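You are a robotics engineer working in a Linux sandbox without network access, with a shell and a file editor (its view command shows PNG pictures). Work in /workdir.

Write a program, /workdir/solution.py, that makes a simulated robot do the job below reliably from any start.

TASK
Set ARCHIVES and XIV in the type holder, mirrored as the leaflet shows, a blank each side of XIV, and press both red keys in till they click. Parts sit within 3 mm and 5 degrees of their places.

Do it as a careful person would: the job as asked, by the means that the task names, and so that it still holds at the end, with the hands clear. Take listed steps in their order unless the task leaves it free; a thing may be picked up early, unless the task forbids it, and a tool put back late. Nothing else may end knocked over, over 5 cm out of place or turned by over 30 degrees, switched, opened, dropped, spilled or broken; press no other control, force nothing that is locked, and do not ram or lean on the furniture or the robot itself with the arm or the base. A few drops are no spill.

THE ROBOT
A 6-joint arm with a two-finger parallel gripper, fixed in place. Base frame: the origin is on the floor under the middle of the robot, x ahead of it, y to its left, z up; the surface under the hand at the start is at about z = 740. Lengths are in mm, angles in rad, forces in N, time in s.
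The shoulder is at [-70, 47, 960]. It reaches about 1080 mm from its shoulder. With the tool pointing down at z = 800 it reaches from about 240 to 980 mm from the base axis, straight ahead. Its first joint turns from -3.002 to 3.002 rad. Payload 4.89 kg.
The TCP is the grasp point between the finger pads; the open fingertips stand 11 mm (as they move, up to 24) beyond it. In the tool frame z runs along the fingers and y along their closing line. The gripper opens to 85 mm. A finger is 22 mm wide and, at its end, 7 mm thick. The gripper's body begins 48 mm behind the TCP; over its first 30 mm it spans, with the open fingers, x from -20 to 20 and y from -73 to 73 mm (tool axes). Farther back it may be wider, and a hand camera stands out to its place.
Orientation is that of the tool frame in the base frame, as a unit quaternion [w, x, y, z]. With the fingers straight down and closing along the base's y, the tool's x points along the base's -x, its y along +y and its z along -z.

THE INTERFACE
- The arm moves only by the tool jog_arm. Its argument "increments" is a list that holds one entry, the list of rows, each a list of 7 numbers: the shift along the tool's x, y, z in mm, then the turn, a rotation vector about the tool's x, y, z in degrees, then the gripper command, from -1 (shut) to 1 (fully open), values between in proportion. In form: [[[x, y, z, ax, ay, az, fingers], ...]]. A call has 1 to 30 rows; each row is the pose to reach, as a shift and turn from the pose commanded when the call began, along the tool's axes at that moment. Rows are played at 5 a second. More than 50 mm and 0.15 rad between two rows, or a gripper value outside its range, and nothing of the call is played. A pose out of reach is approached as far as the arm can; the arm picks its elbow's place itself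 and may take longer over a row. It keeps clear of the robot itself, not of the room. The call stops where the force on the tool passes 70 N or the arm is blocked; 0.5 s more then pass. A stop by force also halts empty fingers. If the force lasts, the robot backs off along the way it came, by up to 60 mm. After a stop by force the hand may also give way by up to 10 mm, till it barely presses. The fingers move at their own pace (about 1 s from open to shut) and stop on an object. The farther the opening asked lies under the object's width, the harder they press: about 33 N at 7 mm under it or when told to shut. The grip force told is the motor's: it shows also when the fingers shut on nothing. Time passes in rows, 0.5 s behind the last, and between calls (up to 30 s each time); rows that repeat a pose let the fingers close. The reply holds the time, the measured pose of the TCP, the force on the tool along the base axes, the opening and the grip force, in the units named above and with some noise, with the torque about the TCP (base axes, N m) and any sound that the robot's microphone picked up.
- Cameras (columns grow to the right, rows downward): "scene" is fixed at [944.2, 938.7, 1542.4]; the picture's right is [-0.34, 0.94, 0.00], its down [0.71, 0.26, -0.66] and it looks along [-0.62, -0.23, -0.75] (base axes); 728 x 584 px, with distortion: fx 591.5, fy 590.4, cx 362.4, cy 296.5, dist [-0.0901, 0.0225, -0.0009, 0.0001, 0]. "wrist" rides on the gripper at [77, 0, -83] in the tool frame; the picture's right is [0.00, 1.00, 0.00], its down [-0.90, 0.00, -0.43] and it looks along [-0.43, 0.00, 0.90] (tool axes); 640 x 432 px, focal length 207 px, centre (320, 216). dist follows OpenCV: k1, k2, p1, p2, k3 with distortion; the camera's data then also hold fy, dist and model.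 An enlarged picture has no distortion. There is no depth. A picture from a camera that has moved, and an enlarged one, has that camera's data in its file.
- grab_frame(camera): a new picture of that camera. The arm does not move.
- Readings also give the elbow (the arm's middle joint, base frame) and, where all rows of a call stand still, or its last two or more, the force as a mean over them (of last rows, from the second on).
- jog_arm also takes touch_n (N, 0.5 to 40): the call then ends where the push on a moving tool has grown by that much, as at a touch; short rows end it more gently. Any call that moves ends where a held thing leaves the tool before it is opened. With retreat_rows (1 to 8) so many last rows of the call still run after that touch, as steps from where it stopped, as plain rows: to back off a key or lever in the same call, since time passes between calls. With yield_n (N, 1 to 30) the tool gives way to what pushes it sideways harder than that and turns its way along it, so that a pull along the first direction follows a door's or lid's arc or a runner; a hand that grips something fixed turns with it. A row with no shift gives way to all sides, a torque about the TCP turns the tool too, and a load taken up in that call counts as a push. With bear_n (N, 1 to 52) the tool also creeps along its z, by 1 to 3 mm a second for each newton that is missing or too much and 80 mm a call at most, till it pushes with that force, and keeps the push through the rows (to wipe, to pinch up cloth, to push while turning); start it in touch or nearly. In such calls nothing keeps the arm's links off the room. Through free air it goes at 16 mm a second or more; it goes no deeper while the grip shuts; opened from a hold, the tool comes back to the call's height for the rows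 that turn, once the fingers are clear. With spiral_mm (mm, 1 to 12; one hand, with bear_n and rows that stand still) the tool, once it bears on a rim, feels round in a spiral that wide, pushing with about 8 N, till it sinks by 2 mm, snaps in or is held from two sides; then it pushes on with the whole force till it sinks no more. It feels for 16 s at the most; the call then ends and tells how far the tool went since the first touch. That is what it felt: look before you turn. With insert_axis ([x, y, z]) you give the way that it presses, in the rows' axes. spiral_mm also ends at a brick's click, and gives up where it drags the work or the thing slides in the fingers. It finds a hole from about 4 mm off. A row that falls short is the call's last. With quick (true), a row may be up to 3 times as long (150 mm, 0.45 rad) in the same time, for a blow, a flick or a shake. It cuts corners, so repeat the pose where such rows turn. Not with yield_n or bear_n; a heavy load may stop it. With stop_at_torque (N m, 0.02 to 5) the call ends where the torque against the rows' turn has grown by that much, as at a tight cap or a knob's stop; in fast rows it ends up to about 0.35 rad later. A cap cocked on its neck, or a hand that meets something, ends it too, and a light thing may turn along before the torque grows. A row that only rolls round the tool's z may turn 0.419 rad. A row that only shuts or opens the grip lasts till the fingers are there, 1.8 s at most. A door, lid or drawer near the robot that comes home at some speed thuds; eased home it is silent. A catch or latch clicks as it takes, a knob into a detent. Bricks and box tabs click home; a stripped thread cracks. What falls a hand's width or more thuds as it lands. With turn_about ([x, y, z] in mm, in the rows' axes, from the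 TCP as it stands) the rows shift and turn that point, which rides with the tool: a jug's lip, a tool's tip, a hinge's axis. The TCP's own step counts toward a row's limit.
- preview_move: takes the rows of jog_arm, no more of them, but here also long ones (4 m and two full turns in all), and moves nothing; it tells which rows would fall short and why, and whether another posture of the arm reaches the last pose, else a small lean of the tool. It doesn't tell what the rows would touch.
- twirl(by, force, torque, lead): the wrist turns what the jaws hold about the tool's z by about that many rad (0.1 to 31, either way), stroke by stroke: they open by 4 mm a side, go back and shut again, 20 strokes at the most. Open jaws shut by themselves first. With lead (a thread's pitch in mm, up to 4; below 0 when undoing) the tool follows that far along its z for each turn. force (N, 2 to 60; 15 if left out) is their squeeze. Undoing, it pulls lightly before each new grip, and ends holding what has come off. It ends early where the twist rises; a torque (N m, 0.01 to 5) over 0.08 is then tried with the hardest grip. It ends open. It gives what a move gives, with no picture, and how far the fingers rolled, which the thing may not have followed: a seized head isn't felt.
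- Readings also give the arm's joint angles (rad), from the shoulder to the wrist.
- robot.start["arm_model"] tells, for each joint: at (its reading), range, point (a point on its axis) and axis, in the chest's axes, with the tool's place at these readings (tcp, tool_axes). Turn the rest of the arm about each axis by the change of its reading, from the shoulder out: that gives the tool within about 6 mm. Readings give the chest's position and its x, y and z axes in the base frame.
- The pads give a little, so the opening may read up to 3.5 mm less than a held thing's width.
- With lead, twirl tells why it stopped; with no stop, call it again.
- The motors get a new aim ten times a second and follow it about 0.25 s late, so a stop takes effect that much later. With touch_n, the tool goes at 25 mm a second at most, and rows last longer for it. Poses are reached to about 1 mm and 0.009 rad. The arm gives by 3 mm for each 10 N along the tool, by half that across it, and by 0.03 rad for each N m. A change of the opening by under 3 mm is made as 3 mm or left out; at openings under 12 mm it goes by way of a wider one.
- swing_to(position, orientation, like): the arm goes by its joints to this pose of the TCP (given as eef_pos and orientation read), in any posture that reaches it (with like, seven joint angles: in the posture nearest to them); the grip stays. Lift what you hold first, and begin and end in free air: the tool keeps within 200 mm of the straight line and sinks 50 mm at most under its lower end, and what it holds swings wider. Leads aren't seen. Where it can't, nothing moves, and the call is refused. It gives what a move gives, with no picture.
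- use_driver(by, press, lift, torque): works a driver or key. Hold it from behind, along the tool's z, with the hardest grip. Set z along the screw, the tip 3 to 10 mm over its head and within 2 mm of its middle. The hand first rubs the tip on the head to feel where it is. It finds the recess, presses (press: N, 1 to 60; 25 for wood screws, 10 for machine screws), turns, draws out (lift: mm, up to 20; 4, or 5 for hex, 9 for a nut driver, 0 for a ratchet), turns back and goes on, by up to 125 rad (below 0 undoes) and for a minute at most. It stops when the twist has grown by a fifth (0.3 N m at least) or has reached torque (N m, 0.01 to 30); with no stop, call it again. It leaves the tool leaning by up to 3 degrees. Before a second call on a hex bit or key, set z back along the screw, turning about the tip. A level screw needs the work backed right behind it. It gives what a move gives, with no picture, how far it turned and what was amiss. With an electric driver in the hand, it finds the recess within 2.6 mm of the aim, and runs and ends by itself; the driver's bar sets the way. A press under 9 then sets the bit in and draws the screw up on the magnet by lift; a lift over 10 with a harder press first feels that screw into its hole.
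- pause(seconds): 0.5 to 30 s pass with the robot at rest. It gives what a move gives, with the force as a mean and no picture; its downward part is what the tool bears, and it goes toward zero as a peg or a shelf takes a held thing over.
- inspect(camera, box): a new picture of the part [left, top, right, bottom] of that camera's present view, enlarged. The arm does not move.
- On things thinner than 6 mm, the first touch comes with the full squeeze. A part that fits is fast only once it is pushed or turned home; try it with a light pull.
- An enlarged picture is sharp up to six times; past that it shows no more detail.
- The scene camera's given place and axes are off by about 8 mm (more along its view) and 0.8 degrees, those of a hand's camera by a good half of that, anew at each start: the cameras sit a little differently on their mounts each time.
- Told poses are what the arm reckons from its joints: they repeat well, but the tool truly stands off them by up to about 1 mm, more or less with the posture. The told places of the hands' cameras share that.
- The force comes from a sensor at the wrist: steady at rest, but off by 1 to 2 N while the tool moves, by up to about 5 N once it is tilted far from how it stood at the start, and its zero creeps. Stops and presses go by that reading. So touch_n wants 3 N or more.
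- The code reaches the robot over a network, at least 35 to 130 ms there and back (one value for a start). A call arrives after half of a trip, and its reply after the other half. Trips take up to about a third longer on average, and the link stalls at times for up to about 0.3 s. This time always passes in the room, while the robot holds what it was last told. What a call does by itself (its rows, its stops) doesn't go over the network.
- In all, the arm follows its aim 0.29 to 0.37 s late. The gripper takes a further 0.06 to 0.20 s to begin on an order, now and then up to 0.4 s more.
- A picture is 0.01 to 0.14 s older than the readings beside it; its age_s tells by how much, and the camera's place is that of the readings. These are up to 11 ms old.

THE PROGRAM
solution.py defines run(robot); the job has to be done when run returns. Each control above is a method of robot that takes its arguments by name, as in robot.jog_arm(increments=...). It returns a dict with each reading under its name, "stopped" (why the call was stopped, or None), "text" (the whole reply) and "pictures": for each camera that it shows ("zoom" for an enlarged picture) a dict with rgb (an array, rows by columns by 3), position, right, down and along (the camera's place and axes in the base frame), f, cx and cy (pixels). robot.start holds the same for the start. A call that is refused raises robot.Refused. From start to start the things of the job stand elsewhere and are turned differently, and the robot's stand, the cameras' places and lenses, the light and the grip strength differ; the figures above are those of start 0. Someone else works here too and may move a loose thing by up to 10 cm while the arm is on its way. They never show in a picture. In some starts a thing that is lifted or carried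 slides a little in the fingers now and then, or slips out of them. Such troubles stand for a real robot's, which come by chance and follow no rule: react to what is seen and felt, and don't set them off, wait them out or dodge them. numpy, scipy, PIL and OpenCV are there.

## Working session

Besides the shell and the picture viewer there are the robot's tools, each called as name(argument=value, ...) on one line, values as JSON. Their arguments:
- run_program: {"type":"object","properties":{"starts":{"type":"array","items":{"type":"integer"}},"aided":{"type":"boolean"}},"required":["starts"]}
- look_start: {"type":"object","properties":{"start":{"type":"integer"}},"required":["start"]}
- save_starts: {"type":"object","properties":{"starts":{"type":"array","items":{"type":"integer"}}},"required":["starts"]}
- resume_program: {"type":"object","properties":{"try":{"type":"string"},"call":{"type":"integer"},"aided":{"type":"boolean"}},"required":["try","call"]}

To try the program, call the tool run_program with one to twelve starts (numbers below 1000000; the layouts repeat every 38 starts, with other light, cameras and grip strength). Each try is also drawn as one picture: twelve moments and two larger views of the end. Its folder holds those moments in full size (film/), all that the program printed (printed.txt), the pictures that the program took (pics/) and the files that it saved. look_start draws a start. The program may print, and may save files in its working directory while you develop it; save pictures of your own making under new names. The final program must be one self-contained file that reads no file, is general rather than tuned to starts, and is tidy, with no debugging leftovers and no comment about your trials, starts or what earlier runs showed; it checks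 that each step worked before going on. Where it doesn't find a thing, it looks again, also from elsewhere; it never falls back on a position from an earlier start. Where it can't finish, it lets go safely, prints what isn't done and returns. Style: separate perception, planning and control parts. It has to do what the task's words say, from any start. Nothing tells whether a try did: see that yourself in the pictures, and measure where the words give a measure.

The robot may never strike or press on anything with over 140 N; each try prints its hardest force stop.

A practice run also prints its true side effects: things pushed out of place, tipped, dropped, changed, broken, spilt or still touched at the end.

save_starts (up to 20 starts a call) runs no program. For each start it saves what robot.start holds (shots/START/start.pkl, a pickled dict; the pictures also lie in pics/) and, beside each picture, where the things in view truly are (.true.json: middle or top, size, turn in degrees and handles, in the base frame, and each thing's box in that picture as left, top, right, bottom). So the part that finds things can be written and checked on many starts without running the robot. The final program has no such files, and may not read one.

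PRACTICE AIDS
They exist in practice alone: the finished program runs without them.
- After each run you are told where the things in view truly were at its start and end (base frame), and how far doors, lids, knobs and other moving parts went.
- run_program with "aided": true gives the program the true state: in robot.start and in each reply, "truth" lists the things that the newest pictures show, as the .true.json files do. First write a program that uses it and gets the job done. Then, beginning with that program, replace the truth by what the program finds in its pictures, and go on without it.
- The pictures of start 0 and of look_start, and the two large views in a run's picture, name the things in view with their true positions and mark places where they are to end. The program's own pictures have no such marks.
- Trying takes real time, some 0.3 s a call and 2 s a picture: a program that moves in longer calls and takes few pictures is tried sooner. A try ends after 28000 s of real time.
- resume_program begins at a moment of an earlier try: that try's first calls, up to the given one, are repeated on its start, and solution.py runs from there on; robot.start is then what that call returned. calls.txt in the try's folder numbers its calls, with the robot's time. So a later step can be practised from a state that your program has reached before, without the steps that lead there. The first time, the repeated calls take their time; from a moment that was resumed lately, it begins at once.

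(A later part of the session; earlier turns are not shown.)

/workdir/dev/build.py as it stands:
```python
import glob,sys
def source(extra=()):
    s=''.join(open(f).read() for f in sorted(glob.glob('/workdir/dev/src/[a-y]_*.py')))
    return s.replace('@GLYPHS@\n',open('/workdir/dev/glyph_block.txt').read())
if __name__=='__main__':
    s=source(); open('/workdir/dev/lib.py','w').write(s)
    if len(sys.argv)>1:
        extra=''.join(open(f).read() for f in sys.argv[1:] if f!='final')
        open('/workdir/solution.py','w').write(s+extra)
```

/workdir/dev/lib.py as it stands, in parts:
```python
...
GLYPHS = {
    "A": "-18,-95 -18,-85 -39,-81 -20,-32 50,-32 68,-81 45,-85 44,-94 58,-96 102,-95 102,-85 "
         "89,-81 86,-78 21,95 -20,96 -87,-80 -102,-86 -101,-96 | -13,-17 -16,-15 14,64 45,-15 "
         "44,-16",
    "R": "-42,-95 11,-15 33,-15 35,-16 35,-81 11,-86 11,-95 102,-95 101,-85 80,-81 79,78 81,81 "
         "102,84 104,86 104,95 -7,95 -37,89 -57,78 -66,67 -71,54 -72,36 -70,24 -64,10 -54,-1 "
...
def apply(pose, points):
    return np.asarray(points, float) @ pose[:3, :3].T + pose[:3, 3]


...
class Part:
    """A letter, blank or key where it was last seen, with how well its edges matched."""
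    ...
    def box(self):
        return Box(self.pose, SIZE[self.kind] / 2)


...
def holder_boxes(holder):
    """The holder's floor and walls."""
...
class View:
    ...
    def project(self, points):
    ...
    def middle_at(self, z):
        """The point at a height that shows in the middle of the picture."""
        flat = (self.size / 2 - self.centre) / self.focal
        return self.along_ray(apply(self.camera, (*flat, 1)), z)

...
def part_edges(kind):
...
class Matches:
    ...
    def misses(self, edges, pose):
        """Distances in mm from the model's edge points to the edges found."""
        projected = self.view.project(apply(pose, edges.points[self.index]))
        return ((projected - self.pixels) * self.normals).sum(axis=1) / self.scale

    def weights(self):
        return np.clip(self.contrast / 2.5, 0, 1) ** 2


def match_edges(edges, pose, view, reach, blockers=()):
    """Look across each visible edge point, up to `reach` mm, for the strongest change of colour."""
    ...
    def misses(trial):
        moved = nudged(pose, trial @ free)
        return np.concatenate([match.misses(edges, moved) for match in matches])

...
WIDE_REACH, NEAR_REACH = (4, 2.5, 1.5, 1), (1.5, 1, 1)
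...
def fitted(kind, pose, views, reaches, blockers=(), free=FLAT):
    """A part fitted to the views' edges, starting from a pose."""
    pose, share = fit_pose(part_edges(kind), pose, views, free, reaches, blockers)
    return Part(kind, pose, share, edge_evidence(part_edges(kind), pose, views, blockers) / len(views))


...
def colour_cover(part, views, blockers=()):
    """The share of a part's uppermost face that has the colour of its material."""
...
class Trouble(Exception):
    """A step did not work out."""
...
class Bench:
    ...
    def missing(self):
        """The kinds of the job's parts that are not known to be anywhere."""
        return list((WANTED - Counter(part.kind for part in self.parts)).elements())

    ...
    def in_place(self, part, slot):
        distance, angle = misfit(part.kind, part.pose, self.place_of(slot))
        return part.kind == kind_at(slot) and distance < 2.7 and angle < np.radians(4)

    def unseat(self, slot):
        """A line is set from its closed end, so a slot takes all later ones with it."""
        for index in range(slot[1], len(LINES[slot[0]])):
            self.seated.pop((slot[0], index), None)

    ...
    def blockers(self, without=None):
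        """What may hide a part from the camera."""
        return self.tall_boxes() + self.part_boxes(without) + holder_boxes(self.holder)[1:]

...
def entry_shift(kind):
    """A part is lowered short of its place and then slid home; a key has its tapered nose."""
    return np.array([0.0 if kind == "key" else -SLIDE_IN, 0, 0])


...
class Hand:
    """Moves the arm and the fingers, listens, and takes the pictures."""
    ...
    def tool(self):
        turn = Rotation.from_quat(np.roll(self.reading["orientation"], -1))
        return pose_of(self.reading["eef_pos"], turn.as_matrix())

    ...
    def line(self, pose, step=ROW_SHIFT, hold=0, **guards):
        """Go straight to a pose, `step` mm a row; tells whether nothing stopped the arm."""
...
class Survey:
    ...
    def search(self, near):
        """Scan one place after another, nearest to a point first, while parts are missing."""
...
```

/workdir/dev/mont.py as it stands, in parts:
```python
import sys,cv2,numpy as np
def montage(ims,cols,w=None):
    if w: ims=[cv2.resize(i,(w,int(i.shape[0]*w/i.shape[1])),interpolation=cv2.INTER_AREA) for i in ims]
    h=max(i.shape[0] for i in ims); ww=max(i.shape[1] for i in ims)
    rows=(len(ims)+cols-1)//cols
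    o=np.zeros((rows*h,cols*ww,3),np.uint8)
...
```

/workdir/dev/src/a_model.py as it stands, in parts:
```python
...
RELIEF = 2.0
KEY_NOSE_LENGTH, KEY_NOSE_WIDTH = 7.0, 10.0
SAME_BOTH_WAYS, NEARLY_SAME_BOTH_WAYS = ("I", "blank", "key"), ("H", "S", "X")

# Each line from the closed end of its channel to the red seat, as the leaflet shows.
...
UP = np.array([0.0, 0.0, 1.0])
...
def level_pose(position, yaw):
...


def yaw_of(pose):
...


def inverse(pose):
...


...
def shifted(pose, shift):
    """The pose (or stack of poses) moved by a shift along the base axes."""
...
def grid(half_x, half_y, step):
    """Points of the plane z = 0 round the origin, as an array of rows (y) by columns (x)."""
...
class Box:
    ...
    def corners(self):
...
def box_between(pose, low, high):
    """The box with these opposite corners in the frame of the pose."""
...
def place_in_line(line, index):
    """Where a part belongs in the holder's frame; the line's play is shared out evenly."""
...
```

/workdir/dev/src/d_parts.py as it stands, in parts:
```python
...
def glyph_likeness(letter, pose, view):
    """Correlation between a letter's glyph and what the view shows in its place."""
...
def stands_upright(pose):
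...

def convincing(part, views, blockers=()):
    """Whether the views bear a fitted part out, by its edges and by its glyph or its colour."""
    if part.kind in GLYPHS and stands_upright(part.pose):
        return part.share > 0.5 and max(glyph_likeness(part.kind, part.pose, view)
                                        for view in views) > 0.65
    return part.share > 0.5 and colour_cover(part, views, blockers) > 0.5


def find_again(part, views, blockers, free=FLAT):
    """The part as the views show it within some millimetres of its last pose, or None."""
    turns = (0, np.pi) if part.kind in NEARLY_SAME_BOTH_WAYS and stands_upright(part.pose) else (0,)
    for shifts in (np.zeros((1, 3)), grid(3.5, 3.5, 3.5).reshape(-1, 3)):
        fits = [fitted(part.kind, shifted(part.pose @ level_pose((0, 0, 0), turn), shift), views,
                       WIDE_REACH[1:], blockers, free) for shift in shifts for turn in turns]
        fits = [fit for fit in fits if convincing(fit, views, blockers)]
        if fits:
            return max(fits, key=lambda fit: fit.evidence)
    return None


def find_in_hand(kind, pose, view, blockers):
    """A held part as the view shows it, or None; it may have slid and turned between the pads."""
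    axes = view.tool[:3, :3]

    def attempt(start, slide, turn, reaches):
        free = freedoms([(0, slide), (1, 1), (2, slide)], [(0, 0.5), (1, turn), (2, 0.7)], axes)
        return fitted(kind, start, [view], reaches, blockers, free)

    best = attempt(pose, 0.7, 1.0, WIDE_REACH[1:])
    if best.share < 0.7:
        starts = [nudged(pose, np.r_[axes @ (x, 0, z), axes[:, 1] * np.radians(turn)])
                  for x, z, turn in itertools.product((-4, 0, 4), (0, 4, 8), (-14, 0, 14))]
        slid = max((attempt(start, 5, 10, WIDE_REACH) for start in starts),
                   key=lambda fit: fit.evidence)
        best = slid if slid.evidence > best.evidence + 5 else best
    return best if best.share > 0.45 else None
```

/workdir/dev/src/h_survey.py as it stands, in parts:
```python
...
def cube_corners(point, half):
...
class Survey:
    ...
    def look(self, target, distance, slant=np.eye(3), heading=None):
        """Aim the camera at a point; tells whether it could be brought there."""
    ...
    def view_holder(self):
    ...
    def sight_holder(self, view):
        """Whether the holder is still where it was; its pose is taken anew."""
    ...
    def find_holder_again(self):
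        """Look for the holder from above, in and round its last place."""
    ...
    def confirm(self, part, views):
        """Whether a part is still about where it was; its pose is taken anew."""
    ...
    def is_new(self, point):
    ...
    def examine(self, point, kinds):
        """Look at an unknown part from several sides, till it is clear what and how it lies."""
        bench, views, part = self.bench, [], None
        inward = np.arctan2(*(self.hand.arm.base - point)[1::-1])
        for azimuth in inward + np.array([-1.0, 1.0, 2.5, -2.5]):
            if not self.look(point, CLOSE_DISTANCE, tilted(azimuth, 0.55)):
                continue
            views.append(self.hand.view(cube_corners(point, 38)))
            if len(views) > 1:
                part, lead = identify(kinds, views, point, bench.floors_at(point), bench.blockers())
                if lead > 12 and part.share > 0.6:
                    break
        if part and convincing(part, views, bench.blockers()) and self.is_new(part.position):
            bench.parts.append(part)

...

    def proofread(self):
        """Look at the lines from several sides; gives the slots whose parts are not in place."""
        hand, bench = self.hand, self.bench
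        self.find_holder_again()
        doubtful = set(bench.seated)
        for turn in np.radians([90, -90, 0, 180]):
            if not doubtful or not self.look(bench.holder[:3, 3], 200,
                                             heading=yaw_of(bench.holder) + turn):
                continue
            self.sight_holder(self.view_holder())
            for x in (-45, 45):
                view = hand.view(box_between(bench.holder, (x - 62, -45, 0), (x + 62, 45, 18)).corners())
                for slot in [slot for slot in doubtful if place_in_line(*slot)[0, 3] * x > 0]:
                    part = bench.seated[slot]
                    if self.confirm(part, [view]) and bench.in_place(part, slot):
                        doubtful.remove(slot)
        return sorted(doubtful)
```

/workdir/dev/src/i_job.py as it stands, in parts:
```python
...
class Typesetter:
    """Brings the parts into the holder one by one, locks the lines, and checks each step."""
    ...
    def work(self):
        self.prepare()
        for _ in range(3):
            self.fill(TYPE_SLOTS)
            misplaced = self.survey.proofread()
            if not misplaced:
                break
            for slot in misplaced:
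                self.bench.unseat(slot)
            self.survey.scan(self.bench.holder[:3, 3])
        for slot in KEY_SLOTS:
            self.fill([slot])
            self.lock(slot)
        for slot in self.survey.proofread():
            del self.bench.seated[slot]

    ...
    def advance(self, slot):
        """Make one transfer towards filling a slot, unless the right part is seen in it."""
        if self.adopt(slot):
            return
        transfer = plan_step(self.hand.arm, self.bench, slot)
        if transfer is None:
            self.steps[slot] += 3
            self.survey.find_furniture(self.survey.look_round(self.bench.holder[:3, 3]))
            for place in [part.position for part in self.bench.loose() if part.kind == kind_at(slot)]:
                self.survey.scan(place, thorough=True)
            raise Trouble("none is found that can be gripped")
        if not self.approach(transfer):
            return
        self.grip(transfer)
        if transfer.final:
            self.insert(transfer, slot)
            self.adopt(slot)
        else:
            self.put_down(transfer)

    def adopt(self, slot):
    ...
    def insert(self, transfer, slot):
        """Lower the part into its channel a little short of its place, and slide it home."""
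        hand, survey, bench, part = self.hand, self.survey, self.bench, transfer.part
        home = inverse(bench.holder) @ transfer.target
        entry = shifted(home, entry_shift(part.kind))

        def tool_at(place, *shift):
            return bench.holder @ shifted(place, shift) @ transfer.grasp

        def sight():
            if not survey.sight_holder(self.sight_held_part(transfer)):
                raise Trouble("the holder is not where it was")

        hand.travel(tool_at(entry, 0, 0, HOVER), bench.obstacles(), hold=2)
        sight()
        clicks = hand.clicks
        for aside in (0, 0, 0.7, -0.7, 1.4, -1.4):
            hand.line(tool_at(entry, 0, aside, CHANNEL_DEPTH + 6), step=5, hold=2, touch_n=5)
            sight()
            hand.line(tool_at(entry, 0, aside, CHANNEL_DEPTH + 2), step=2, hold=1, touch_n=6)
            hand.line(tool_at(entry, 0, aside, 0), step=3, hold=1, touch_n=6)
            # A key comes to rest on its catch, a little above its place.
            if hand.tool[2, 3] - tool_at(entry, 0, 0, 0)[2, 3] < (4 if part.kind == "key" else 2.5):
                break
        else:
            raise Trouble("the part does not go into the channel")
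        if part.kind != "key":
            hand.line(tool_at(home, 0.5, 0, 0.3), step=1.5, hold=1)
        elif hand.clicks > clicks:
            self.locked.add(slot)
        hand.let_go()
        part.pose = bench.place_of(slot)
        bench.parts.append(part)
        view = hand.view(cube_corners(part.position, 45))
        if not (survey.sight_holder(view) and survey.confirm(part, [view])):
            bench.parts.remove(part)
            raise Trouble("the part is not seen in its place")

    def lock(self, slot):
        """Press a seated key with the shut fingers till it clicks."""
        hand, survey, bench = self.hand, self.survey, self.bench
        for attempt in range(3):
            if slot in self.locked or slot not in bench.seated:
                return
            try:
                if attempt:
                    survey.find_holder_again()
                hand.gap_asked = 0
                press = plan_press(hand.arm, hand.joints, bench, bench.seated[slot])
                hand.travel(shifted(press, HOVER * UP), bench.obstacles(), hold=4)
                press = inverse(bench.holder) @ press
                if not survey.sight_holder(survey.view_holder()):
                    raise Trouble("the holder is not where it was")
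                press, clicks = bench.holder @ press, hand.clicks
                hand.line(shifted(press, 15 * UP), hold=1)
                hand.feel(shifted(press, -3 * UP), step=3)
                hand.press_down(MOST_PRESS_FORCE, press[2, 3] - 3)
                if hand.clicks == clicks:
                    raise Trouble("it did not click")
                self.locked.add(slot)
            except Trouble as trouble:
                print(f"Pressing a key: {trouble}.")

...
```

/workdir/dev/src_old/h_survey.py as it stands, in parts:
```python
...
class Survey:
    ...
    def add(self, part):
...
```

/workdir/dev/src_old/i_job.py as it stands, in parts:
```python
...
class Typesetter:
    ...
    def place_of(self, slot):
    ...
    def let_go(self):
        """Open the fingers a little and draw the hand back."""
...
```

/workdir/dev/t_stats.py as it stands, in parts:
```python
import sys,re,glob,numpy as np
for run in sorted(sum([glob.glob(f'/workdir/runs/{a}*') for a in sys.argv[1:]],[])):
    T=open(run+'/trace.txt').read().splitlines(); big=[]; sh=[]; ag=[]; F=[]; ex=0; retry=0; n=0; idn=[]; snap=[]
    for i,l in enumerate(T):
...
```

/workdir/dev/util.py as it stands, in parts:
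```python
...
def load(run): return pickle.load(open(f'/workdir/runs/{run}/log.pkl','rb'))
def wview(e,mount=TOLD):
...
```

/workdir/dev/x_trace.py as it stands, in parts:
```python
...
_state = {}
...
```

```bash
cd /workdir/dev && cat > t_low.py <<'E'
from util import *
import glob,re
ims=[]
for run in sorted(sum([glob.glob(f'/workdir/runs/{a}*') for a in sys.argv[2:]],[])):
    T=open(run+'/trace.txt').read().splitlines(); D=None
    for l in T:
        m=re.search(r'pic (\d+)',l)
        if m: k=int(m[1])
        m=re.search(r'find_again -> (\S+) (None|d=.* sh (\S+))',l)
        if m and m[1] in('key','blank') and (m[2]=='None' or float(m[3])<float(sys.argv[1])):
            D=D or load(run[14:]); e=D['log'][k]; v=wview(e,D['mount']); parts=[Part(*p) for p in e['parts']]
            if e['tag'] in ('scan','examine'): continue
            c=v.middle_at(760); P=min([p for p in parts if p.kind==m[1]],key=lambda p:np.linalg.norm(p.position-c))
            bl=[p.box() for p in parts if p is not P]+holder_boxes(e['holder'])[1:]
            f=fitted(P.kind,P.pose,[v],WIDE_REACH[1:],bl); mm=match_edges(part_edges(P.kind),f.pose,v,1,bl)
            im=np.ascontiguousarray(v.rgb[...,::-1]); miss=mm.misses(part_edges(P.kind),f.pose)
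            for p,ms,w in zip(v.project(apply(f.pose,part_edges(P.kind).points[mm.index])),miss,mm.weights()): cv2.circle(im,tuple(int(round(x)) for x in p),1,(0,0,255) if abs(ms)>.45 else (0,255,0) if w>.2 else (255,0,0),-1)
            c=np.clip(v.project(f.position).astype(int)-130,0,v.size-260); im=im[c[1]:c[1]+260,c[0]:c[0]+260].copy()
            cv2.putText(im,'%s %d %s %.2f c%.2f'%(run[18:],k,e['tag'][:4],f.share,colour_cover(f,[v],bl)),(2,14),0,.45,(255,255,255),1); ims.append(im)
cv2.imwrite('m.png',montage(ims[:15],5))
E
python3 t_low.py 0.68 017 018
```

```text
(no output)
```

View /workdir/dev/m.png

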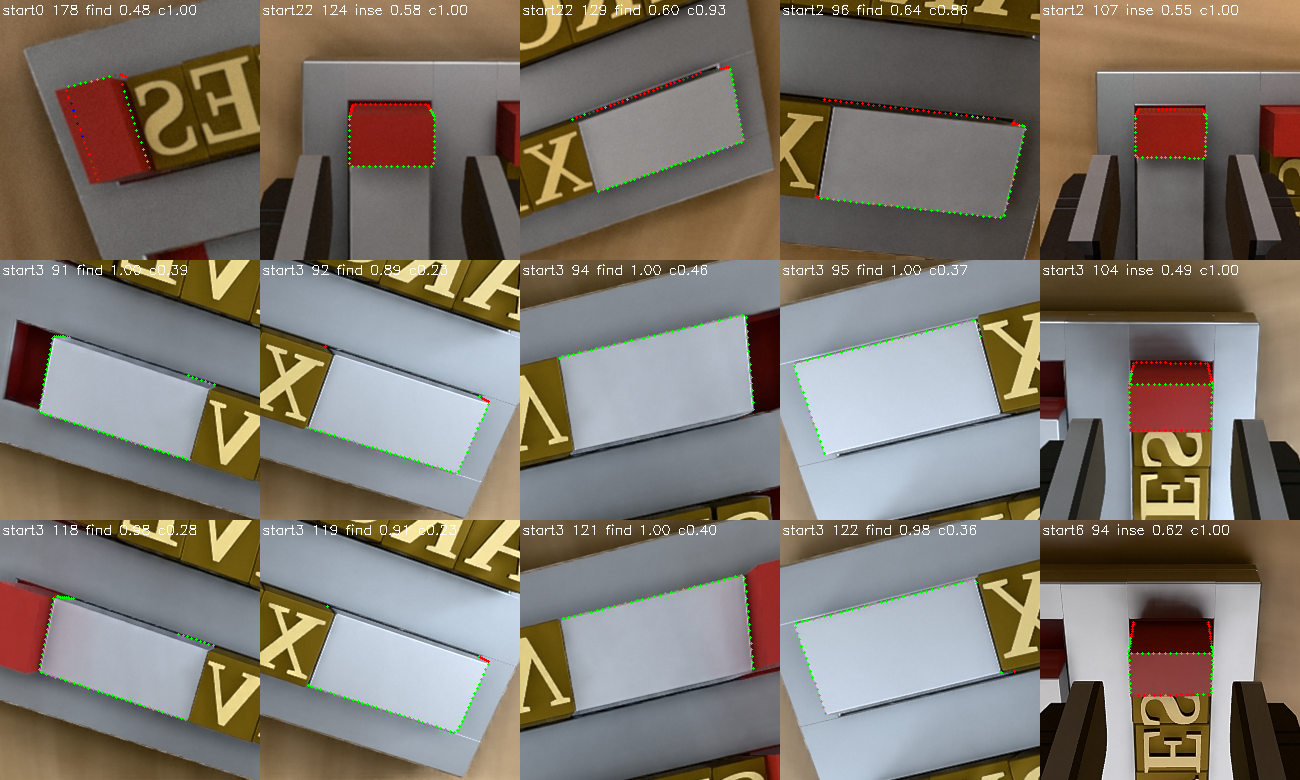

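```bash
cd /workdir/dev && python3 - <<'E'
def sub(path, old, new, count=1):
    s=open(path).read(); assert old in s, (path, old); open(path,'w').write(s.replace(old,new,count))
def cut(path, a, b, new=''):
    s=open(path).read(); i=s.index(a); j=s.index(b,i) if b else len(s); open(path,'w').write(s[:i]+new+s[j:])
D='src/d_parts.py'; H='src/h_survey.py'; J='src/i_job.py'
cut(D,'def convincing','def find_in_hand','''def convincing(part, views, blockers=()):
    """Whether the views bear a fitted part out, by its edges and by its glyph or its colour."""
    if part.share < 0.42:
        return False
    if part.kind in GLYPHS and stands_upright(part.pose):
        return max(glyph_likeness(part.kind, part.pose, view) for view in views) > 0.68
    return part.share + colour_cover(part, views, blockers) / 3 > 0.72


def find_again(part, views, blockers):
    """The part as the views show it within some millimetres of its last pose, or None."""
    turns = (0, np.pi) if part.kind in NEARLY_SAME_BOTH_WAYS and stands_upright(part.pose) else (0,)
    for shifts in (np.zeros((1, 3)), grid(3.5, 3.5, 3.5).reshape(-1, 3)):
        fits = [fitted(part.kind, shifted(part.pose @ level_pose((0, 0, 0), turn), shift), views,
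                       WIDE_REACH[1:], blockers) for shift in shifts for turn in turns]
        best = max((fit for fit in fits if convincing(fit, views, blockers)),
                   key=lambda fit: fit.evidence, default=None)
        if best and best.share > 0.7:
            break
    return best


''')
sub('src/a_model.py','KEY_NOSE_LENGTH, KEY_NOSE_WIDTH = 7.0, 10.0\n','KEY_NOSE_LENGTH, KEY_NOSE_WIDTH = 7.0, 10.0\nKEY_TRAVEL = 1.7  # A key rests this high on its catch till it is pressed.\n')
sub(H,'''        if part and convincing(part, views, bench.blockers()) and self.is_new(part.position):
''','''        if (part and part.share > 0.52 and convincing(part, views, bench.blockers())
                and self.is_new(part.position)):
''')
cut(H,'    def proofread(',None,'''    def sight_seated(self, slot, view):
        """Whether a view shows a slot's part in its place."""
        part = self.bench.seated[slot]
        return self.confirm(part, [view]) and self.bench.in_place(part, slot)

    def proofread(self, slots):
        """Look at seated parts from several sides; gives the slots where they are not in place."""
        bench, doubtful = self.bench, sorted(slots)
        self.find_holder_again()
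        for turn in np.radians([90, -90, 0, 180]):
            heading = yaw_of(bench.holder) + turn
            if not doubtful or not self.look(bench.holder[:3, 3], 200, heading=heading):
                continue
            self.sight_holder(self.view_holder())
            for end in (-107, 107):
                here = [slot for slot in doubtful if place_in_line(*slot)[0, 3] * end > 0]
                if here:
                    half = box_between(bench.holder, (-end / 6, -45, 0), (end, 45, 18))
                    view = self.hand.view(half.corners())
                    doubtful = [slot for slot in doubtful
                                if slot not in here or not self.sight_seated(slot, view)]
        return doubtful
''')
sub(J,'misplaced = self.survey.proofread()','misplaced = self.survey.proofread(self.bench.seated)')
sub(J,'for slot in self.survey.proofread():','for slot in self.survey.proofread(self.bench.seated):')
sub(J,'''            self.insert(transfer, slot)
            self.adopt(slot)
''','''            self.insert(transfer, slot)
''')
cut(J,'            # A key comes to rest','    def lock(','''            if hand.tool[2, 3] - tool_at(entry, 0, 0, proud)[2, 3] < 2.5:
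                break
        else:
            raise Trouble("the part does not go into the channel")
        if part.kind != "key":
            hand.line(tool_at(home, 0.5, 0, 0.3), step=1.5, hold=1)
        elif hand.clicks > clicks:
            self.locked.add(slot)
        hand.let_go()
        part.pose = shifted(bench.place_of(slot), (slot not in self.locked) * proud * UP)
        bench.parts.append(part)
        bench.seated[slot] = part
        view = hand.view(cube_corners(part.position, 45))
        if not (survey.sight_holder(view) and survey.sight_seated(slot, view)):
            if survey.proofread([slot]):
                bench.unseat(slot)
                raise Trouble("the part is not seen in its place")

''')
sub(J,'''        entry = shifted(home, entry_shift(part.kind))
''','''        entry = shifted(home, entry_shift(part.kind))
        proud = KEY_TRAVEL if part.kind == "key" else 0.0
''')
sub(J,'''                self.locked.add(slot)
            except''','''                self.locked.add(slot)
                bench.seated[slot].pose = bench.place_of(slot)
            except''')
sub(J,'press[2, 3] - 3)','press[2, 3] - KEY_TRAVEL - 2)')
E
cat > x_drop.py <<'E'

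# ---- development only: drop carried parts on purpose, to exercise the recovery ----
_play = Hand.play
def _p(self, poses, hold=0, **guards):
    rng = _state.setdefault('rng', np.random.default_rng(int(abs(self.robot.start['pictures']['scene']['rgb'].astype(int).sum()))))
    if self.held and self.held.square and len(poses) > 4 and not guards and _state.get('drops', 0) < MAX_DROPS and rng.random() < P_DROP:
        _state['drops'] = _state.get('drops', 0) + 1
        k = len(poses) if rng.random() < 0.25 else int(rng.integers(1, len(poses) + 1))
        _play(self, poses[:k]); self.gap_asked = self.gap + 14; _play(self, [poses[min(k, len(poses) - 1)]]); self.gap_asked = 0
        print('DROP', self.held.part.kind, self.tool[:3, 3], 'in holder frame', apply(inverse(_state['setter'].bench.holder), self.tool[:3, 3]))
        return False
    return _play(self, poses, hold, **guards)
Hand.play = _p
MAX_DROPS, P_DROP = 9, 0.45
_rec = Typesetter.recover
def _r(self):
    _rec(self); r = _state['robot']
    if r.truth:
        r.grab_frame(camera='scene'); b = self.bench; out = []
        for t in r.truth:
            if not any(w in t['name'] for w in ('letter', 'blank', 'key')): continue
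            k = t['name'].split()[1].upper() if 'letter' in t['name'] else 'blank' if 'blank' in t['name'] else 'key'
            d = min([np.linalg.norm(p.position - t['centre']) for p in b.parts if p.kind == k] or [999])
            if d > 3: out.append(f"{k} {t['centre']} tilt {t['tilt']} off {d:.0f}")
        print('TRUTH unexplained:', out, 'missing', b.missing())
Typesetter.recover = _r
E
python3 build.py x_trace.py x_drop.py && cd .. && python3 -c "import solution"
```

```text
(no output)
```

run_program(starts=[9,10,12,13], aided=true)

```text
start 9: the program ran to its end; ended at 1180 s after 685 calls; force stops 0; side effects: none; picture: runs/019_start9/film.png
truly, at the start (base frame, mm): type holder middle [784.0, 402.0, 749.0], turned 65.0 degrees; letter a type middle [845.0, 39.0, 757.0], turned 135.0 degrees; letter r type middle [877.0, 163.0, 757.0], turned 135.0 degrees; letter c type middle [799.0, 85.0, 757.0], turned 135.0 degrees; letter h type middle [878.0, 98.0, 757.0], turned 158.0 degrees; letter i type middle [838.0, 124.0, 757.0], turned 135.0 degrees; letter v type middle [450.0, 433.0, 757.0], turned 135.0 degrees; letter e type middle [778.0, 133.0, 757.0], turned -124.0 degrees; letter s type middle [773.0, 190.0, 757.0], turned 117.0 degrees; blank spacer middle [520.0, 514.0, 755.0], turned 40.0 degrees; letter x type middle [374.0, 510.0, 757.0], turned 135.0 degrees; letter i type middle [814.0, 155.0, 757.0], turned -168.0 degrees; letter v type middle [425.0, 469.0, 757.0], turned -29.0 degrees; blank spacer middle [474.0, 566.0, 755.0], turned 135.0 degrees; red locking key middle [538.0, 441.0, 753.0], turned 34.0 degrees; red locking key middle [423.0, 527.0, 753.0], turned -25.0 degrees
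truly, at the end (base frame, mm): type holder middle [784.0, 402.0, 749.0], turned 65.0 degrees; letter a type middle [794.0, 483.0, 760.0], turned 65.0 degrees; letter r type middle [785.0, 462.0, 760.0], turned 65.0 degrees; letter c type middle [776.0, 442.0, 760.0], turned 65.0 degrees; letter h type middle [766.0, 422.0, 760.0], turned 65.0 degrees; letter i type middle [809.0, 399.0, 760.0], turned -115.0 degrees; letter v type middle [802.0, 383.0, 760.0], turned 65.0 degrees; letter e type middle [742.0, 369.0, 760.0], turned 65.0 degrees; letter s type middle [734.0, 353.0, 760.0], turned 65.0 degrees; blank spacer middle [832.0, 450.0, 758.0], turned 65.0 degrees; letter x type middle [817.0, 415.0, 760.0], turned 65.0 degrees; letter i type middle [759.0, 405.0, 760.0], turned 65.0 degrees; letter v type middle [751.0, 389.0, 760.0], turned 65.0 degrees; blank spacer middle [786.0, 349.0, 758.0], turned 65.0 degrees; red locking key middle [772.0, 317.0, 762.0], turned 66.0 degrees; red locking key middle [727.0, 338.0, 762.0], turned 66.0 degrees
Setting the R: the arm was stopped on its way.
Setting the C: the arm was stopped on its way.
5x Setting the E: the arm was stopped on its way.
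2x Setting the S: the arm was stopped on its way.
Both lines are set and locked.
JUDGE A:-0.2 R:0.7 C:0.7 H:0.7 I:1.0 V:0.7 E:0.4 S:0.8 blank:0.5 X:0.4 I:0.3 V:0.6 blank:0.7 key:-0.1 key:-0.3
END CPU 201 calls 685 pics 221 t 1179.8 leant []

start 10: the program ran to its end; ended at 4064 s after 2778 calls; force stops 0; side effects: none; picture: runs/019_start10/film.png
truly, at the start (base frame, mm): type holder middle [411.0, 759.0, 749.0], turned -14.0 degrees; letter a type middle [720.0, 625.0, 757.0], turned -180.0 degrees; letter r type middle [603.0, 737.0, 757.0], turned 84.0 degrees; letter c type middle [610.0, 688.0, 757.0], turned 24.0 degrees; letter h type middle [582.0, 618.0, 757.0], turned -11.0 degrees; letter i type middle [646.0, 695.0, 757.0], turned -5.0 degrees; letter v type middle [166.0, 624.0, 757.0], turned 179.0 degrees; letter e type middle [560.0, 692.0, 757.0], turned 174.0 degrees; letter s type middle [625.0, 618.0, 757.0], turned -135.0 degrees; blank spacer middle [225.0, 703.0, 755.0], turned 60.0 degrees; letter x type middle [79.0, 627.0, 757.0], turned -82.0 degrees; letter i type middle [704.0, 676.0, 757.0], turned 27.0 degrees; letter v type middle [137.0, 673.0, 757.0], turned -56.0 degrees; blank spacer middle [91.0, 735.0, 755.0], turned 179.0 degrees; red locking key middle [153.0, 726.0, 753.0], turned -67.0 degrees; red locking key middle [51.0, 667.0, 753.0], turned 100.0 degrees
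truly, at the end (base frame, mm): type holder middle [411.0, 759.0, 749.0], turned -14.0 degrees; letter a type middle [493.0, 765.0, 760.0], turned -14.0 degrees; letter r type middle [470.0, 770.0, 760.0], turned -14.0 degrees; letter c type middle [449.0, 775.0, 760.0], turned -14.0 degrees; letter h type middle [427.0, 781.0, 760.0], turned -14.0 degrees; letter i type middle [526.0, 746.0, 753.0], turned 177.0 degrees; letter v type middle [166.0, 624.0, 757.0], turned 179.0 degrees; letter e type middle [392.0, 784.0, 783.0], turned -35.0 degrees; letter s type middle [625.0, 618.0, 757.0], turned -135.0 degrees; blank spacer middle [418.0, 731.0, 762.0], turned -14.0 degrees; letter x type middle [79.0, 627.0, 757.0], turned -82.0 degrees; letter i type middle [409.0, 785.0, 760.0], turned 167.0 degrees; letter v type middle [392.0, 789.0, 760.0], turned -13.0 degrees; blank spacer middle [320.0, 639.0, 750.0], turned 30.0 degrees; red locking key middle [153.0, 726.0, 753.0], turned -68.0 degrees; red locking key middle [97.0, 691.0, 753.0], turned 102.0 degrees
Setting the A: the arm was stopped on its way.
Setting the H: the arm was stopped on its way.
3x Setting the I: the arm was stopped on its way.
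Setting the V: the part did not come up.
Setting the E: the arm was stopped on its way.
4x Setting the E: none is found that can be gripped.
3x Setting the blank: the arm was stopped on its way.
Setting the blank: the part did not come up.
6x Setting the blank: the part does not go into the channel.
Not done: V in line 1, E in line 1, S in line 1, blank in line 2, X in line 2, I in line 2, V in line 2, blank in line 2, key in line 1, key in line 2, click of key 1, click of key 2.
JUDGE A:0.3 R:0.4 C:0.8 H:0.4 I:0.6 V:0.7 E:BAD[23.6 -4.7 23.5],-21,0 S:BAD[ 308.1 -109.4   -2.5],239,0 blank:BAD[-49.7  -1.1   4.2],0,158 X:BAD[-315.6 -184.    -2.5],-68,0 I:BAD[-15.8  49.1   0.5],1,0 V:BAD[-15.5  48.9   0.5],1,0 blank:BAD[61.5 -1.1  4.2],0,158 key:BAD[-160.4 -118.8   -9. ],-54,90 
END CPU 959 calls 2778 pics 1682 t 4063.9 leant []

start 12: the program ran to its end; ended at 1709 s after 950 calls; force stops 0; side effects: none; picture: runs/019_start12/film.png
truly, at the start (base frame, mm): type holder middle [761.0, 341.0, 749.0], turned -23.0 degrees; letter a type middle [880.0, 4.0, 757.0], turned 135.0 degrees; letter r type middle [853.0, 107.0, 757.0], turned 170.0 degrees; letter c type middle [834.0, 49.0, 757.0], turned 135.0 degrees; letter h type middle [919.0, 42.0, 757.0], turned 135.0 degrees; letter i type middle [901.0, 72.0, 757.0], turned 136.0 degrees; letter v type middle [564.0, 379.0, 757.0], turned -39.0 degrees; letter e type middle [788.0, 95.0, 757.0], turned 135.0 degrees; letter s type middle [866.0, 173.0, 757.0], turned 135.0 degrees; blank spacer middle [580.0, 460.0, 755.0], turned 135.0 degrees; letter x type middle [401.0, 485.0, 757.0], turned -152.0 degrees; letter i type middle [934.0, 121.0, 757.0], turned -158.0 degrees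; letter v type middle [448.0, 436.0, 757.0], turned 135.0 degrees; blank spacer middle [509.0, 530.0, 755.0], turned 135.0 degrees; red locking key middle [500.0, 457.0, 753.0], turned 22.0 degrees; red locking key middle [457.0, 512.0, 753.0], turned 46.0 degrees
truly, at the end (base frame, mm): type holder middle [761.0, 341.0, 749.0], turned -23.0 degrees; letter a type middle [842.0, 332.0, 760.0], turned -23.0 degrees; letter r type middle [821.0, 342.0, 760.0], turned -23.0 degrees; letter c type middle [801.0, 350.0, 760.0], turned -23.0 degrees; letter h type middle [780.0, 359.0, 760.0], turned -23.0 degrees; letter i type middle [759.0, 316.0, 760.0], turned -23.0 degrees; letter v type middle [743.0, 322.0, 760.0], turned -23.0 degrees; letter e type middle [788.0, 95.0, 757.0], turned 135.0 degrees; letter s type middle [866.0, 173.0, 757.0], turned 135.0 degrees; blank spacer middle [810.0, 294.0, 758.0], turned -23.0 degrees; letter x type middle [775.0, 308.0, 760.0], turned -23.0 degrees; letter i type middle [758.0, 371.0, 764.0], turned 159.0 degrees; letter v type middle [448.0, 436.0, 757.0], turned 135.0 degrees; blank spacer middle [708.0, 337.0, 758.0], turned -23.0 degrees; red locking key middle [676.0, 351.0, 762.0], turned -22.0 degrees; red locking key middle [457.0, 512.0, 753.0], turned 46.0 degrees
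2x Setting the H: the arm was stopped on its way.
Setting the H: the part is not where it was.
2x Setting the I: the arm was stopped on its way.
5x Setting the I: none is found that can be gripped.
Setting the I: the part is not where it was.
4x Setting the key: the arm was stopped on its way.
Not done: I in line 1, V in line 1, E in line 1, S in line 1, key in line 1, click of key 1.
JUDGE A:0.2 R:0.7 C:1.1 H:0.7 I:BAD[-5.7  2.   4.5],2,25 V:BAD[ 17.3 -48.9   0.5],0,0 E:BAD[ 169.  -240.3   -2.5],158,0 S:BAD[ 228.6 -138.    -2.5],158,0 blank:0.2 X:0.4 I:0.4 V:1.0 blank:0.7 key:BAD[ -0.2 -48.4   0. ],1,0 key:-0.3
END CPU 632 calls 950 pics 475 t 1708.9 leant []

start 13: the program ran to its end; ended at 982 s after 612 calls; force stops 0; side effects: none; picture: runs/019_start13/film.png
truly, at the start (base frame, mm): type holder middle [371.0, 749.0, 749.0], turned -72.0 degrees; letter a type middle [670.0, 575.0, 757.0], turned 180.0 degrees; letter r type middle [605.0, 685.0, 757.0], turned 180.0 degrees; letter c type middle [588.0, 579.0, 757.0], turned 177.0 degrees; letter h type middle [670.0, 630.0, 757.0], turned 180.0 degrees; letter i type middle [586.0, 648.0, 757.0], turned 100.0 degrees; letter v type middle [112.0, 627.0, 757.0], turned 61.0 degrees; letter e type middle [627.0, 584.0, 757.0], turned 79.0 degrees; letter s type middle [511.0, 680.0, 757.0], turned 6.0 degrees; blank spacer middle [161.0, 689.0, 755.0], turned -35.0 degrees; letter x type middle [59.0, 625.0, 757.0], turned 10.0 degrees; letter i type middle [503.0, 627.0, 757.0], turned 175.0 degrees; letter v type middle [62.0, 683.0, 757.0], turned -65.0 degrees; blank spacer middle [5.0, 649.0, 755.0], turned -81.0 degrees; red locking key middle [172.0, 620.0, 753.0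], turned 9.0 degrees; red locking key middle [90.0, 564.0, 753.0], turned -148.0 degrees
truly, at the end (base frame, mm): type holder middle [371.0, 749.0, 749.0], turned -72.0 degrees; letter a type middle [418.0, 682.0, 760.0], turned -72.0 degrees; letter r type middle [411.0, 704.0, 760.0], turned -72.0 degrees; letter c type middle [404.0, 725.0, 760.0], turned -72.0 degrees; letter h type middle [397.0, 746.0, 760.0], turned -72.0 degrees; letter i type middle [350.0, 734.0, 760.0], turned -72.0 degrees; letter v type middle [386.0, 781.0, 760.0], turned -72.0 degrees; letter e type middle [379.0, 801.0, 760.0], turned -72.0 degrees; letter s type middle [101.0, 764.0, 752.0], turned 0.0 degrees; blank spacer middle [367.0, 681.0, 758.0], turned 108.0 degrees; letter x type middle [355.0, 717.0, 760.0], turned -72.0 degrees; letter i type middle [391.0, 764.0, 760.0], turned -72.0 degrees; letter v type middle [344.0, 751.0, 760.0], turned -72.0 degrees; blank spacer middle [333.0, 787.0, 758.0], turned 108.0 degrees; red locking key middle [322.0, 819.0, 762.0], turned -72.0 degrees; red locking key middle [90.0, 564.0, 753.0], turned -138.0 degrees
Setting the H: the arm was stopped on its way.
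Setting the V: the arm was stopped on its way.
7x Setting the S: the arm was stopped on its way.
Not done: S in line 1, key in line 1, click of key 1.
JUDGE A:0.4 R:1.0 C:0.8 H:1.1 I:0.7 V:0.6 E:1.1 S:BAD[ -31.4 -276.6   -7.5],72,0 blank:0.2 X:0.1 I:0.3 V:-0.1 blank:0.0 key:BAD[  0.2 -49.4   0. ],0,0 key:0.1
END CPU 123 calls 612 pics 205 t 982.0 leant []
```

```bash
cd /workdir; for s in 10 12 13; do echo == $s; grep -n "^DROP\|^TRUTH\|^Setting\|leaves\|slip\|left the\|thud" runs/019_start$s/trace.txt | cut -c1-210 | awk '{k=$0; sub(/^[0-9]+:/,"",k); if(k!=p) print; p=k}' | head -44; done
```

```text
== 10
158:DROP A [658.9 660.5 827.7] in holder frame [263.65 -36.97  69.94]
161:Setting the A: the arm was stopped on its way.
187:TRUTH unexplained: [] missing []
335:DROP H [350.6 797.3 823.5] in holder frame [-68.11  21.99  65.79]
338:Setting the H: the arm was stopped on its way.
437:TRUTH unexplained: [] missing []
489:DROP I [468.2 770.3 826.4] in holder frame [52.64 23.99 68.91]
492:Setting the I: the arm was stopped on its way.
517:TRUTH unexplained: [] missing []
534:DROP I [532.6 754.3 858.4] in holder frame [118.75  23.62 101.37]
537:Setting the I: the arm was stopped on its way.
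565:TRUTH unexplained: [] missing []
607:DROP I [190.1 813.7 819.5] in holder frame [-228.08    0.21   61.94]
610:Setting the I: the arm was stopped on its way.
642:TRUTH unexplained: [] missing []
714:      #359 t=628 rows=3  pos=[134.9, 676.6, 823.1] F=[0.4, 0.1, -0.6] gap=0.0 stopped in row 3: the held thing left the tool; the commanded pose is  stopped in row 3: the held thing left the tool; the comma
718:Setting the V: the part did not come up.
743:TRUTH unexplained: [] missing []
796:DROP E [382.9 788.6 825.9] in holder frame [-34.93  21.75  68.3 ]
799:Setting the E: the arm was stopped on its way.
1046:TRUTH unexplained: ['E [392.0, 784.0, 783.0] tilt 0 off 999'] missing ['E']
1055:Setting the E: none is found that can be gripped.
1311:TRUTH unexplained: ['E [392.0, 784.0, 783.0] tilt 0 off 999'] missing ['E']
1320:Setting the E: none is found that can be gripped.
1588:TRUTH unexplained: ['E [392.0, 784.0, 783.0] tilt 0 off 999'] missing ['E']
1598:Setting the E: none is found that can be gripped.
1864:TRUTH unexplained: ['E [392.0, 784.0, 783.0] tilt 0 off 999'] missing ['E']
1874:Setting the E: none is found that can be gripped.
2123:TRUTH unexplained: ['E [392.0, 784.0, 783.0] tilt 0 off 999'] missing ['E']
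2140:DROP blank [440.  724.4 825.7] in holder frame [ 36.12 -27.58  68.38]
2143:Setting the blank: the arm was stopped on its way.
2430:TRUTH unexplained: ['I [526.0, 746.0, 753.0] tilt 155 off 5', 'E [392.0, 784.0, 783.0] tilt 0 off 999', 'blank [418.0, 734.0, 763.0] tilt 152 off 92'] missing ['E']
2454:DROP blank [278.1 754.8 824. ] in holder frame [-128.91  -35.48   66.48]
2457:Setting the blank: the arm was stopped on its way.
2690:TRUTH unexplained: ['E [392.0, 784.0, 783.0] tilt 0 off 999', 'blank [418.0, 734.0, 763.0] tilt 152 off 87'] missing ['E']
2702:      #1401 t=2129 rows=3  pos=[236.8, 751.4, 823.0] F=[-0.1, -0.6, 0.1] gap=33.3 stopped in row 3: the held thing left the tool; the commanded pose is  stopped in row 3: the held thing left the tool; the 
2706:Setting the blank: the part did not come up.
2926:TRUTH unexplained: ['E [392.0, 784.0, 783.0] tilt 0 off 999', 'blank [418.0, 734.0, 763.0] tilt 152 off 88'] missing ['E']
3001:Setting the blank: the part does not go into the channel.
3263:TRUTH unexplained: ['E [392.0, 784.0, 783.0] tilt 0 off 999', 'blank [417.0, 732.0, 762.0] tilt 156 off 90'] missing ['E']
3338:Setting the blank: the part does not go into the channel.
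3597:TRUTH unexplained: ['E [392.0, 784.0, 783.0] tilt 0 off 999', 'blank [417.0, 731.0, 762.0] tilt 158 off 90'] missing ['E']
3614:DROP blank [464.1 720.9 825.5] in holder frame [ 60.46 -24.43  67.55]
3617:Setting the blank: the arm was stopped on its way.
== 12
191:DROP H [775.7 359.3 826.6] in holder frame [ 5.37 24.09 68.4 ]
194:Setting the H: the arm was stopped on its way.
218:TRUTH unexplained: [] missing []
289:Setting the H: the part is not where it was.
320:TRUTH unexplained: [] missing []
393:DROP H [775.2 360.1 825.9] in holder frame [ 5.14 24.36 68.27]
396:Setting the H: the arm was stopped on its way.
542:TRUTH unexplained: [] missing []
594:DROP I [753.  370.4 826.7] in holder frame [-19.74  25.16  68.37]
597:Setting the I: the arm was stopped on its way.
722:TRUTH unexplained: [] missing []
753:Setting the I: none is found that can be gripped.
772:TRUTH unexplained: [] missing []
803:Setting the I: none is found that can be gripped.
822:TRUTH unexplained: ['I [758.0, 371.0, 764.0] tilt 25 off 3'] missing []
853:Setting the I: none is found that can be gripped.
872:TRUTH unexplained: ['I [758.0, 371.0, 764.0] tilt 25 off 3'] missing []
903:Setting the I: none is found that can be gripped.
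922:TRUTH unexplained: [] missing []
1002:Setting the I: the part is not where it was.
1022:TRUTH unexplained: ['I [758.0, 371.0, 764.0] tilt 25 off 3'] missing []
1040:DROP I [746.5 318.5 827.2] in holder frame [ -4.57 -24.89  69.13]
1043:Setting the I: the arm was stopped on its way.
1246:TRUTH unexplained: ['I [755.0, 317.0, 760.0] tilt 0 off 51', 'I [758.0, 371.0, 764.0] tilt 25 off 4'] missing ['I']
1264:Setting the I: none is found that can be gripped.
1388:TRUTH unexplained: [] missing []
1586:DROP key [565.3 480.8 814.2] in holder frame [-235.02   53.69   56.49]
1589:Setting the key: the arm was stopped on its way.
1616:TRUTH unexplained: ['I [758.0, 371.0, 764.0] tilt 25 off 3'] missing []
1634:DROP key [659.3 364.4 824.4] in holder frame [-103.25  -16.68   66.09]
1637:Setting the key: the arm was stopped on its way.
1662:TRUTH unexplained: [] missing []
1704:DROP key [670.7 351.1 826.1] in holder frame [-87.37 -24.29  67.9 ]
1707:Setting the key: the arm was stopped on its way.
1732:TRUTH unexplained: [] missing []
1775:DROP key [557.8 459.6 838.5] in holder frame [-233.86   31.62   80.85]
1778:Setting the key: the arm was stopped on its way.
1805:TRUTH unexplained: [] missing []
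== 13
193:DROP H [601.7 674.2 824.6] in holder frame [141.74 197.38  66.76]
196:Setting the H: the arm was stopped on its way.
219:TRUTH unexplained: [] missing []
308:DROP V [232.7 768.5 826.8] in holder frame [ -61.01 -125.29   68.78]
311:Setting the V: the arm was stopped on its way.
333:TRUTH unexplained: [] missing []
421:DROP S [452.1 752.3 824.8] in holder frame [21.69 78.62 66.91]
424:Setting the S: the arm was stopped on its way.
455:TRUTH unexplained: [] missing []
473:DROP S [120.1 767.2 813.1] in holder frame [ -93.68 -232.92   55.  ]
476:Setting the S: the arm was stopped on its way.
511:TRUTH unexplained: [] missing []
579:DROP S [335.  827.3 825.3] in holder frame [-85.78  -9.75  67.42]
582:Setting the S: the arm was stopped on its way.
607:TRUTH unexplained: [] missing []
662:DROP S [108.5 749.1 823.2] in holder frame [ -80.23 -249.57   65.47]
665:Setting the S: the arm was stopped on its way.
702:TRUTH unexplained: [] missing []
743:DROP S [370.7 827.6 825.9] in holder frame [-75.05  24.18  68.51]
746:Setting the S: the arm was stopped on its way.
782:TRUTH unexplained: [] missing []
829:DROP S [304.  708.8 823.5] in holder frame [ 17.94 -75.57  65.77]
832:Setting the S: the arm was stopped on its way.
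852:TRUTH unexplained: [] missing []
869:DROP S [334.4 747.2 821. ] in holder frame [ -9.41 -35.11  62.8 ]
872:Setting the S: the arm was stopped on its way.
903:TRUTH unexplained: [] missing []
```

```bash
cd /workdir && T=runs/019_start10/trace.txt; sed -n '704,745p' $T | grep -v "err(tool)\| pic " | cut -c1-190; echo ...; sed -n '2690,2712p' $T | grep -v "err(tool)\| pic " | cut -c1-190; grep -n "left the tool" runs/019_start*/trace.txt | cut -c1-130; python3 dev/t_stats.py 019 | sed 's/ident.*slides/slides/' | cut -c1-600; grep -c "^examine" runs/019_start*/trace.txt
```

```text
approach(T[V@[136.3 673.  756.5] yaw -55.2 up [0. 0. 1.] sh 0.99 ev 61 w25.3 lean 0>0 to [392. 789. 759.] final True sq True c1.9])
      #354 t=621 rows=21  pos=[133.9, 676.5, 822.9] F=[0.5, 0.5, 0.3] gap=32.6  
   find_again -> V d=[-0.13  0.64  0.  ] r=[ 0.   0.  -0.1] sh 0.99
grip(T[V@[136.8 673.5 756.5] yaw -55.3 up [0. 0. 1.] sh 0.99 ev 61 w25.3 lean 0>0 to [392. 789. 759.] final True sq True c1.9])
      #356 t=622 rows=1  pos=[135.5, 674.9, 811.1] F=[-0.1, 0.1, 0.1] gap=32.6  
      #357 t=625 rows=8 {'touch_n': 4} pos=[135.0, 676.4, 781.5] F=[0.3, 0.3, 0.4] gap=32.6  
      #358 t=626 rows=1  pos=[135.1, 676.4, 781.4] F=[0.5, 0.5, 0.4] gap=25.2  
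      #359 t=628 rows=3  pos=[134.9, 676.6, 823.1] F=[0.4, 0.1, -0.6] gap=0.0 stopped in row 3: the held thing left the tool; the commanded pose is  stopped in row 3: the held thing left the
!! grip: the part did not come up
!! advance: the part did not come up
Setting the V: the part did not come up.
recover()
      #360 t=628 rows=1  pos=[134.9, 676.6, 823.1] F=[0.3, 0.3, -0.4] gap=0.0  
find_holder_again()
      #361 t=631 rows=9  pos=[355.7, 790.8, 924.8] F=[-0.1, -0.3, 0.0] gap=0.0  
      #362 t=633 rows=1  pos=[355.7, 790.8, 925.1] F=[0.1, -0.3, 0.1] gap=85.1  
   holder True d=[-0.04  0.4  -0.61] r=[0.  0.  0.3] sh 0.64
scan([134.9 676.6 823.1])
      #365 t=636 rows=9  pos=[78.8, 709.5, 927.5] F=[0.7, 0.1, -0.1] gap=85.1  
   find_again -> X d=[-0.41  0.31  0.  ] r=[0.  0.  0.3] sh 0.74
   find_again -> T d=[-0.25 -0.36  0.  ] r=[ 0.   0.  -1.1] sh 0.82
   find_again -> V d=[-0.09 -0.21  0.  ] r=[0.  0.  1.3] sh 0.71
   find_again -> key d=[ 0.   -0.09  0.07] r=[ 0.  0. -0.] sh 0.57
   find_again -> blank d=[ 0.04 -0.14  0.  ] r=[0. 0. 0.] sh 0.81
   find_again -> blank d=[0.66 0.23 0.  ] r=[ 0.  0. -0.] sh 0.71
   find_again -> key d=[ 0.    0.11 -0.03] r=[-0.8  0.   0. ] sh 0.78
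   scan -> X T V key blank blank E O S key I V missing []
search([134.9 676.6 823.1])
TRUTH unexplained: [] missing []
advance((0,5))
approach(T[V@[135.2 675.7 756.5] yaw -54.8 up [0. 0. 1.] sh 0.99 ev 63 w25.3 lean 0>0 to [391. 789. 759.] final True sq True c1.9])
...
TRUTH unexplained: ['E [392.0, 784.0, 783.0] tilt 0 off 999', 'blank [418.0, 734.0, 763.0] tilt 152 off 87'] missing ['E']
advance((1,0))
approach(T[blank@[240.9 752.5 758.8] yaw -4.2 up [0.17 0.02 0.99] sh 0.92 ev 81 w52.2 lean -1>0 to [467. 720. 757.] final True sq True c1.5])
      #1396 t=2122 rows=13  pos=[229.7, 753.6, 822.7] F=[0.0, -1.1, 0.1] gap=59.2  
   find_again -> blank d=[ 0.14 -0.46 -0.02] r=[0.  0.  0.1] sh 0.91
grip(T[blank@[241.  752.  758.8] yaw -4.1 up [0.17 0.02 0.99] sh 0.92 ev 81 w52.2 lean -1>0 to [467. 720. 757.] final True sq True c1.5])
      #1398 t=2123 rows=1  pos=[232.5, 752.2, 811.8] F=[-0.3, -0.9, 1.0] gap=59.2  
      #1399 t=2125 rows=8 {'touch_n': 4} pos=[237.0, 751.3, 780.9] F=[-0.4, -0.8, 0.7] gap=59.2  
      #1400 t=2127 rows=1  pos=[237.0, 751.3, 781.2] F=[-0.6, -0.9, 0.7] gap=52.5  
      #1401 t=2129 rows=3  pos=[236.8, 751.4, 823.0] F=[-0.1, -0.6, 0.1] gap=33.3 stopped in row 3: the held thing left the tool; the commanded pose is  stopped in row 3: the held thing left
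!! grip: the part did not come up
!! advance: the part did not come up
Setting the blank: the part did not come up.
recover()
      #1402 t=2130 rows=1  pos=[236.8, 751.4, 823.1] F=[-0.1, -0.7, 0.2] gap=0.0  
find_holder_again()
      #1403 t=2132 rows=7  pos=[390.3, 801.8, 930.3] F=[-0.1, -0.8, 0.6] gap=0.0  
      #1404 t=2134 rows=1  pos=[390.3, 801.9, 930.1] F=[0.0, -0.9, 0.5] gap=85.1  
runs/019_start10/trace.txt:714:      #359 t=628 rows=3  pos=[134.9, 676.6, 823.1] F=[0.4, 0.1, -0.6] gap=0.0 stopped in row 3: the
runs/019_start10/trace.txt:2702:      #1401 t=2129 rows=3  pos=[236.8, 751.4, 823.0] F=[-0.1, -0.6, 0.1] gap=33.3 stopped in row 3
019_start10 inhand min 0.74 again [(0.51, 'I'), (0.56, 'key'), (0.57, 'I')] None 16 Fmax 4 [] retries 30 slides [(683, [-2.51, 0.05, -3.04], [0.0, -0.8, -0.0]), (3936, [-0.46, -4.51, -0.24], [-0.1, -0.2, -6.5]), (4324, [-0.69, 0.06, -4.04], [-0.1, 0.5, -0.2])]
019_start12 inhand min 0.46 again [(0.48, 'H'), (0.58, 'blank'), (0.63, 'I')] None 2 Fmax 11 ['snap@10'] retries 0 slides [(116, [0.89, -0.2, -1.58], [0.0, 1.0, 0.2]), (1847, [-3.24, -0.21, -3.95], [0.1, -1.5, 0.1])]
019_start13 inhand min 0.66 again [(0.73, 'blank'), (0.73, 'key'), (0.76, 'S')] None 0 Fmax 16 ['snap@15'] retries 1 slides []
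019_start9 inhand min 0.64 again [(0.57, 'key'), (0.61, 'key'), (0.67, 'blank')] None 0 Fmax 13 ['snap@12', 'snap@11'] retries 0 slides []
runs/019_start10/trace.txt:68
runs/019_start12/trace.txt:13
runs/019_start13/trace.txt:10
runs/019_start9/trace.txt:12
```

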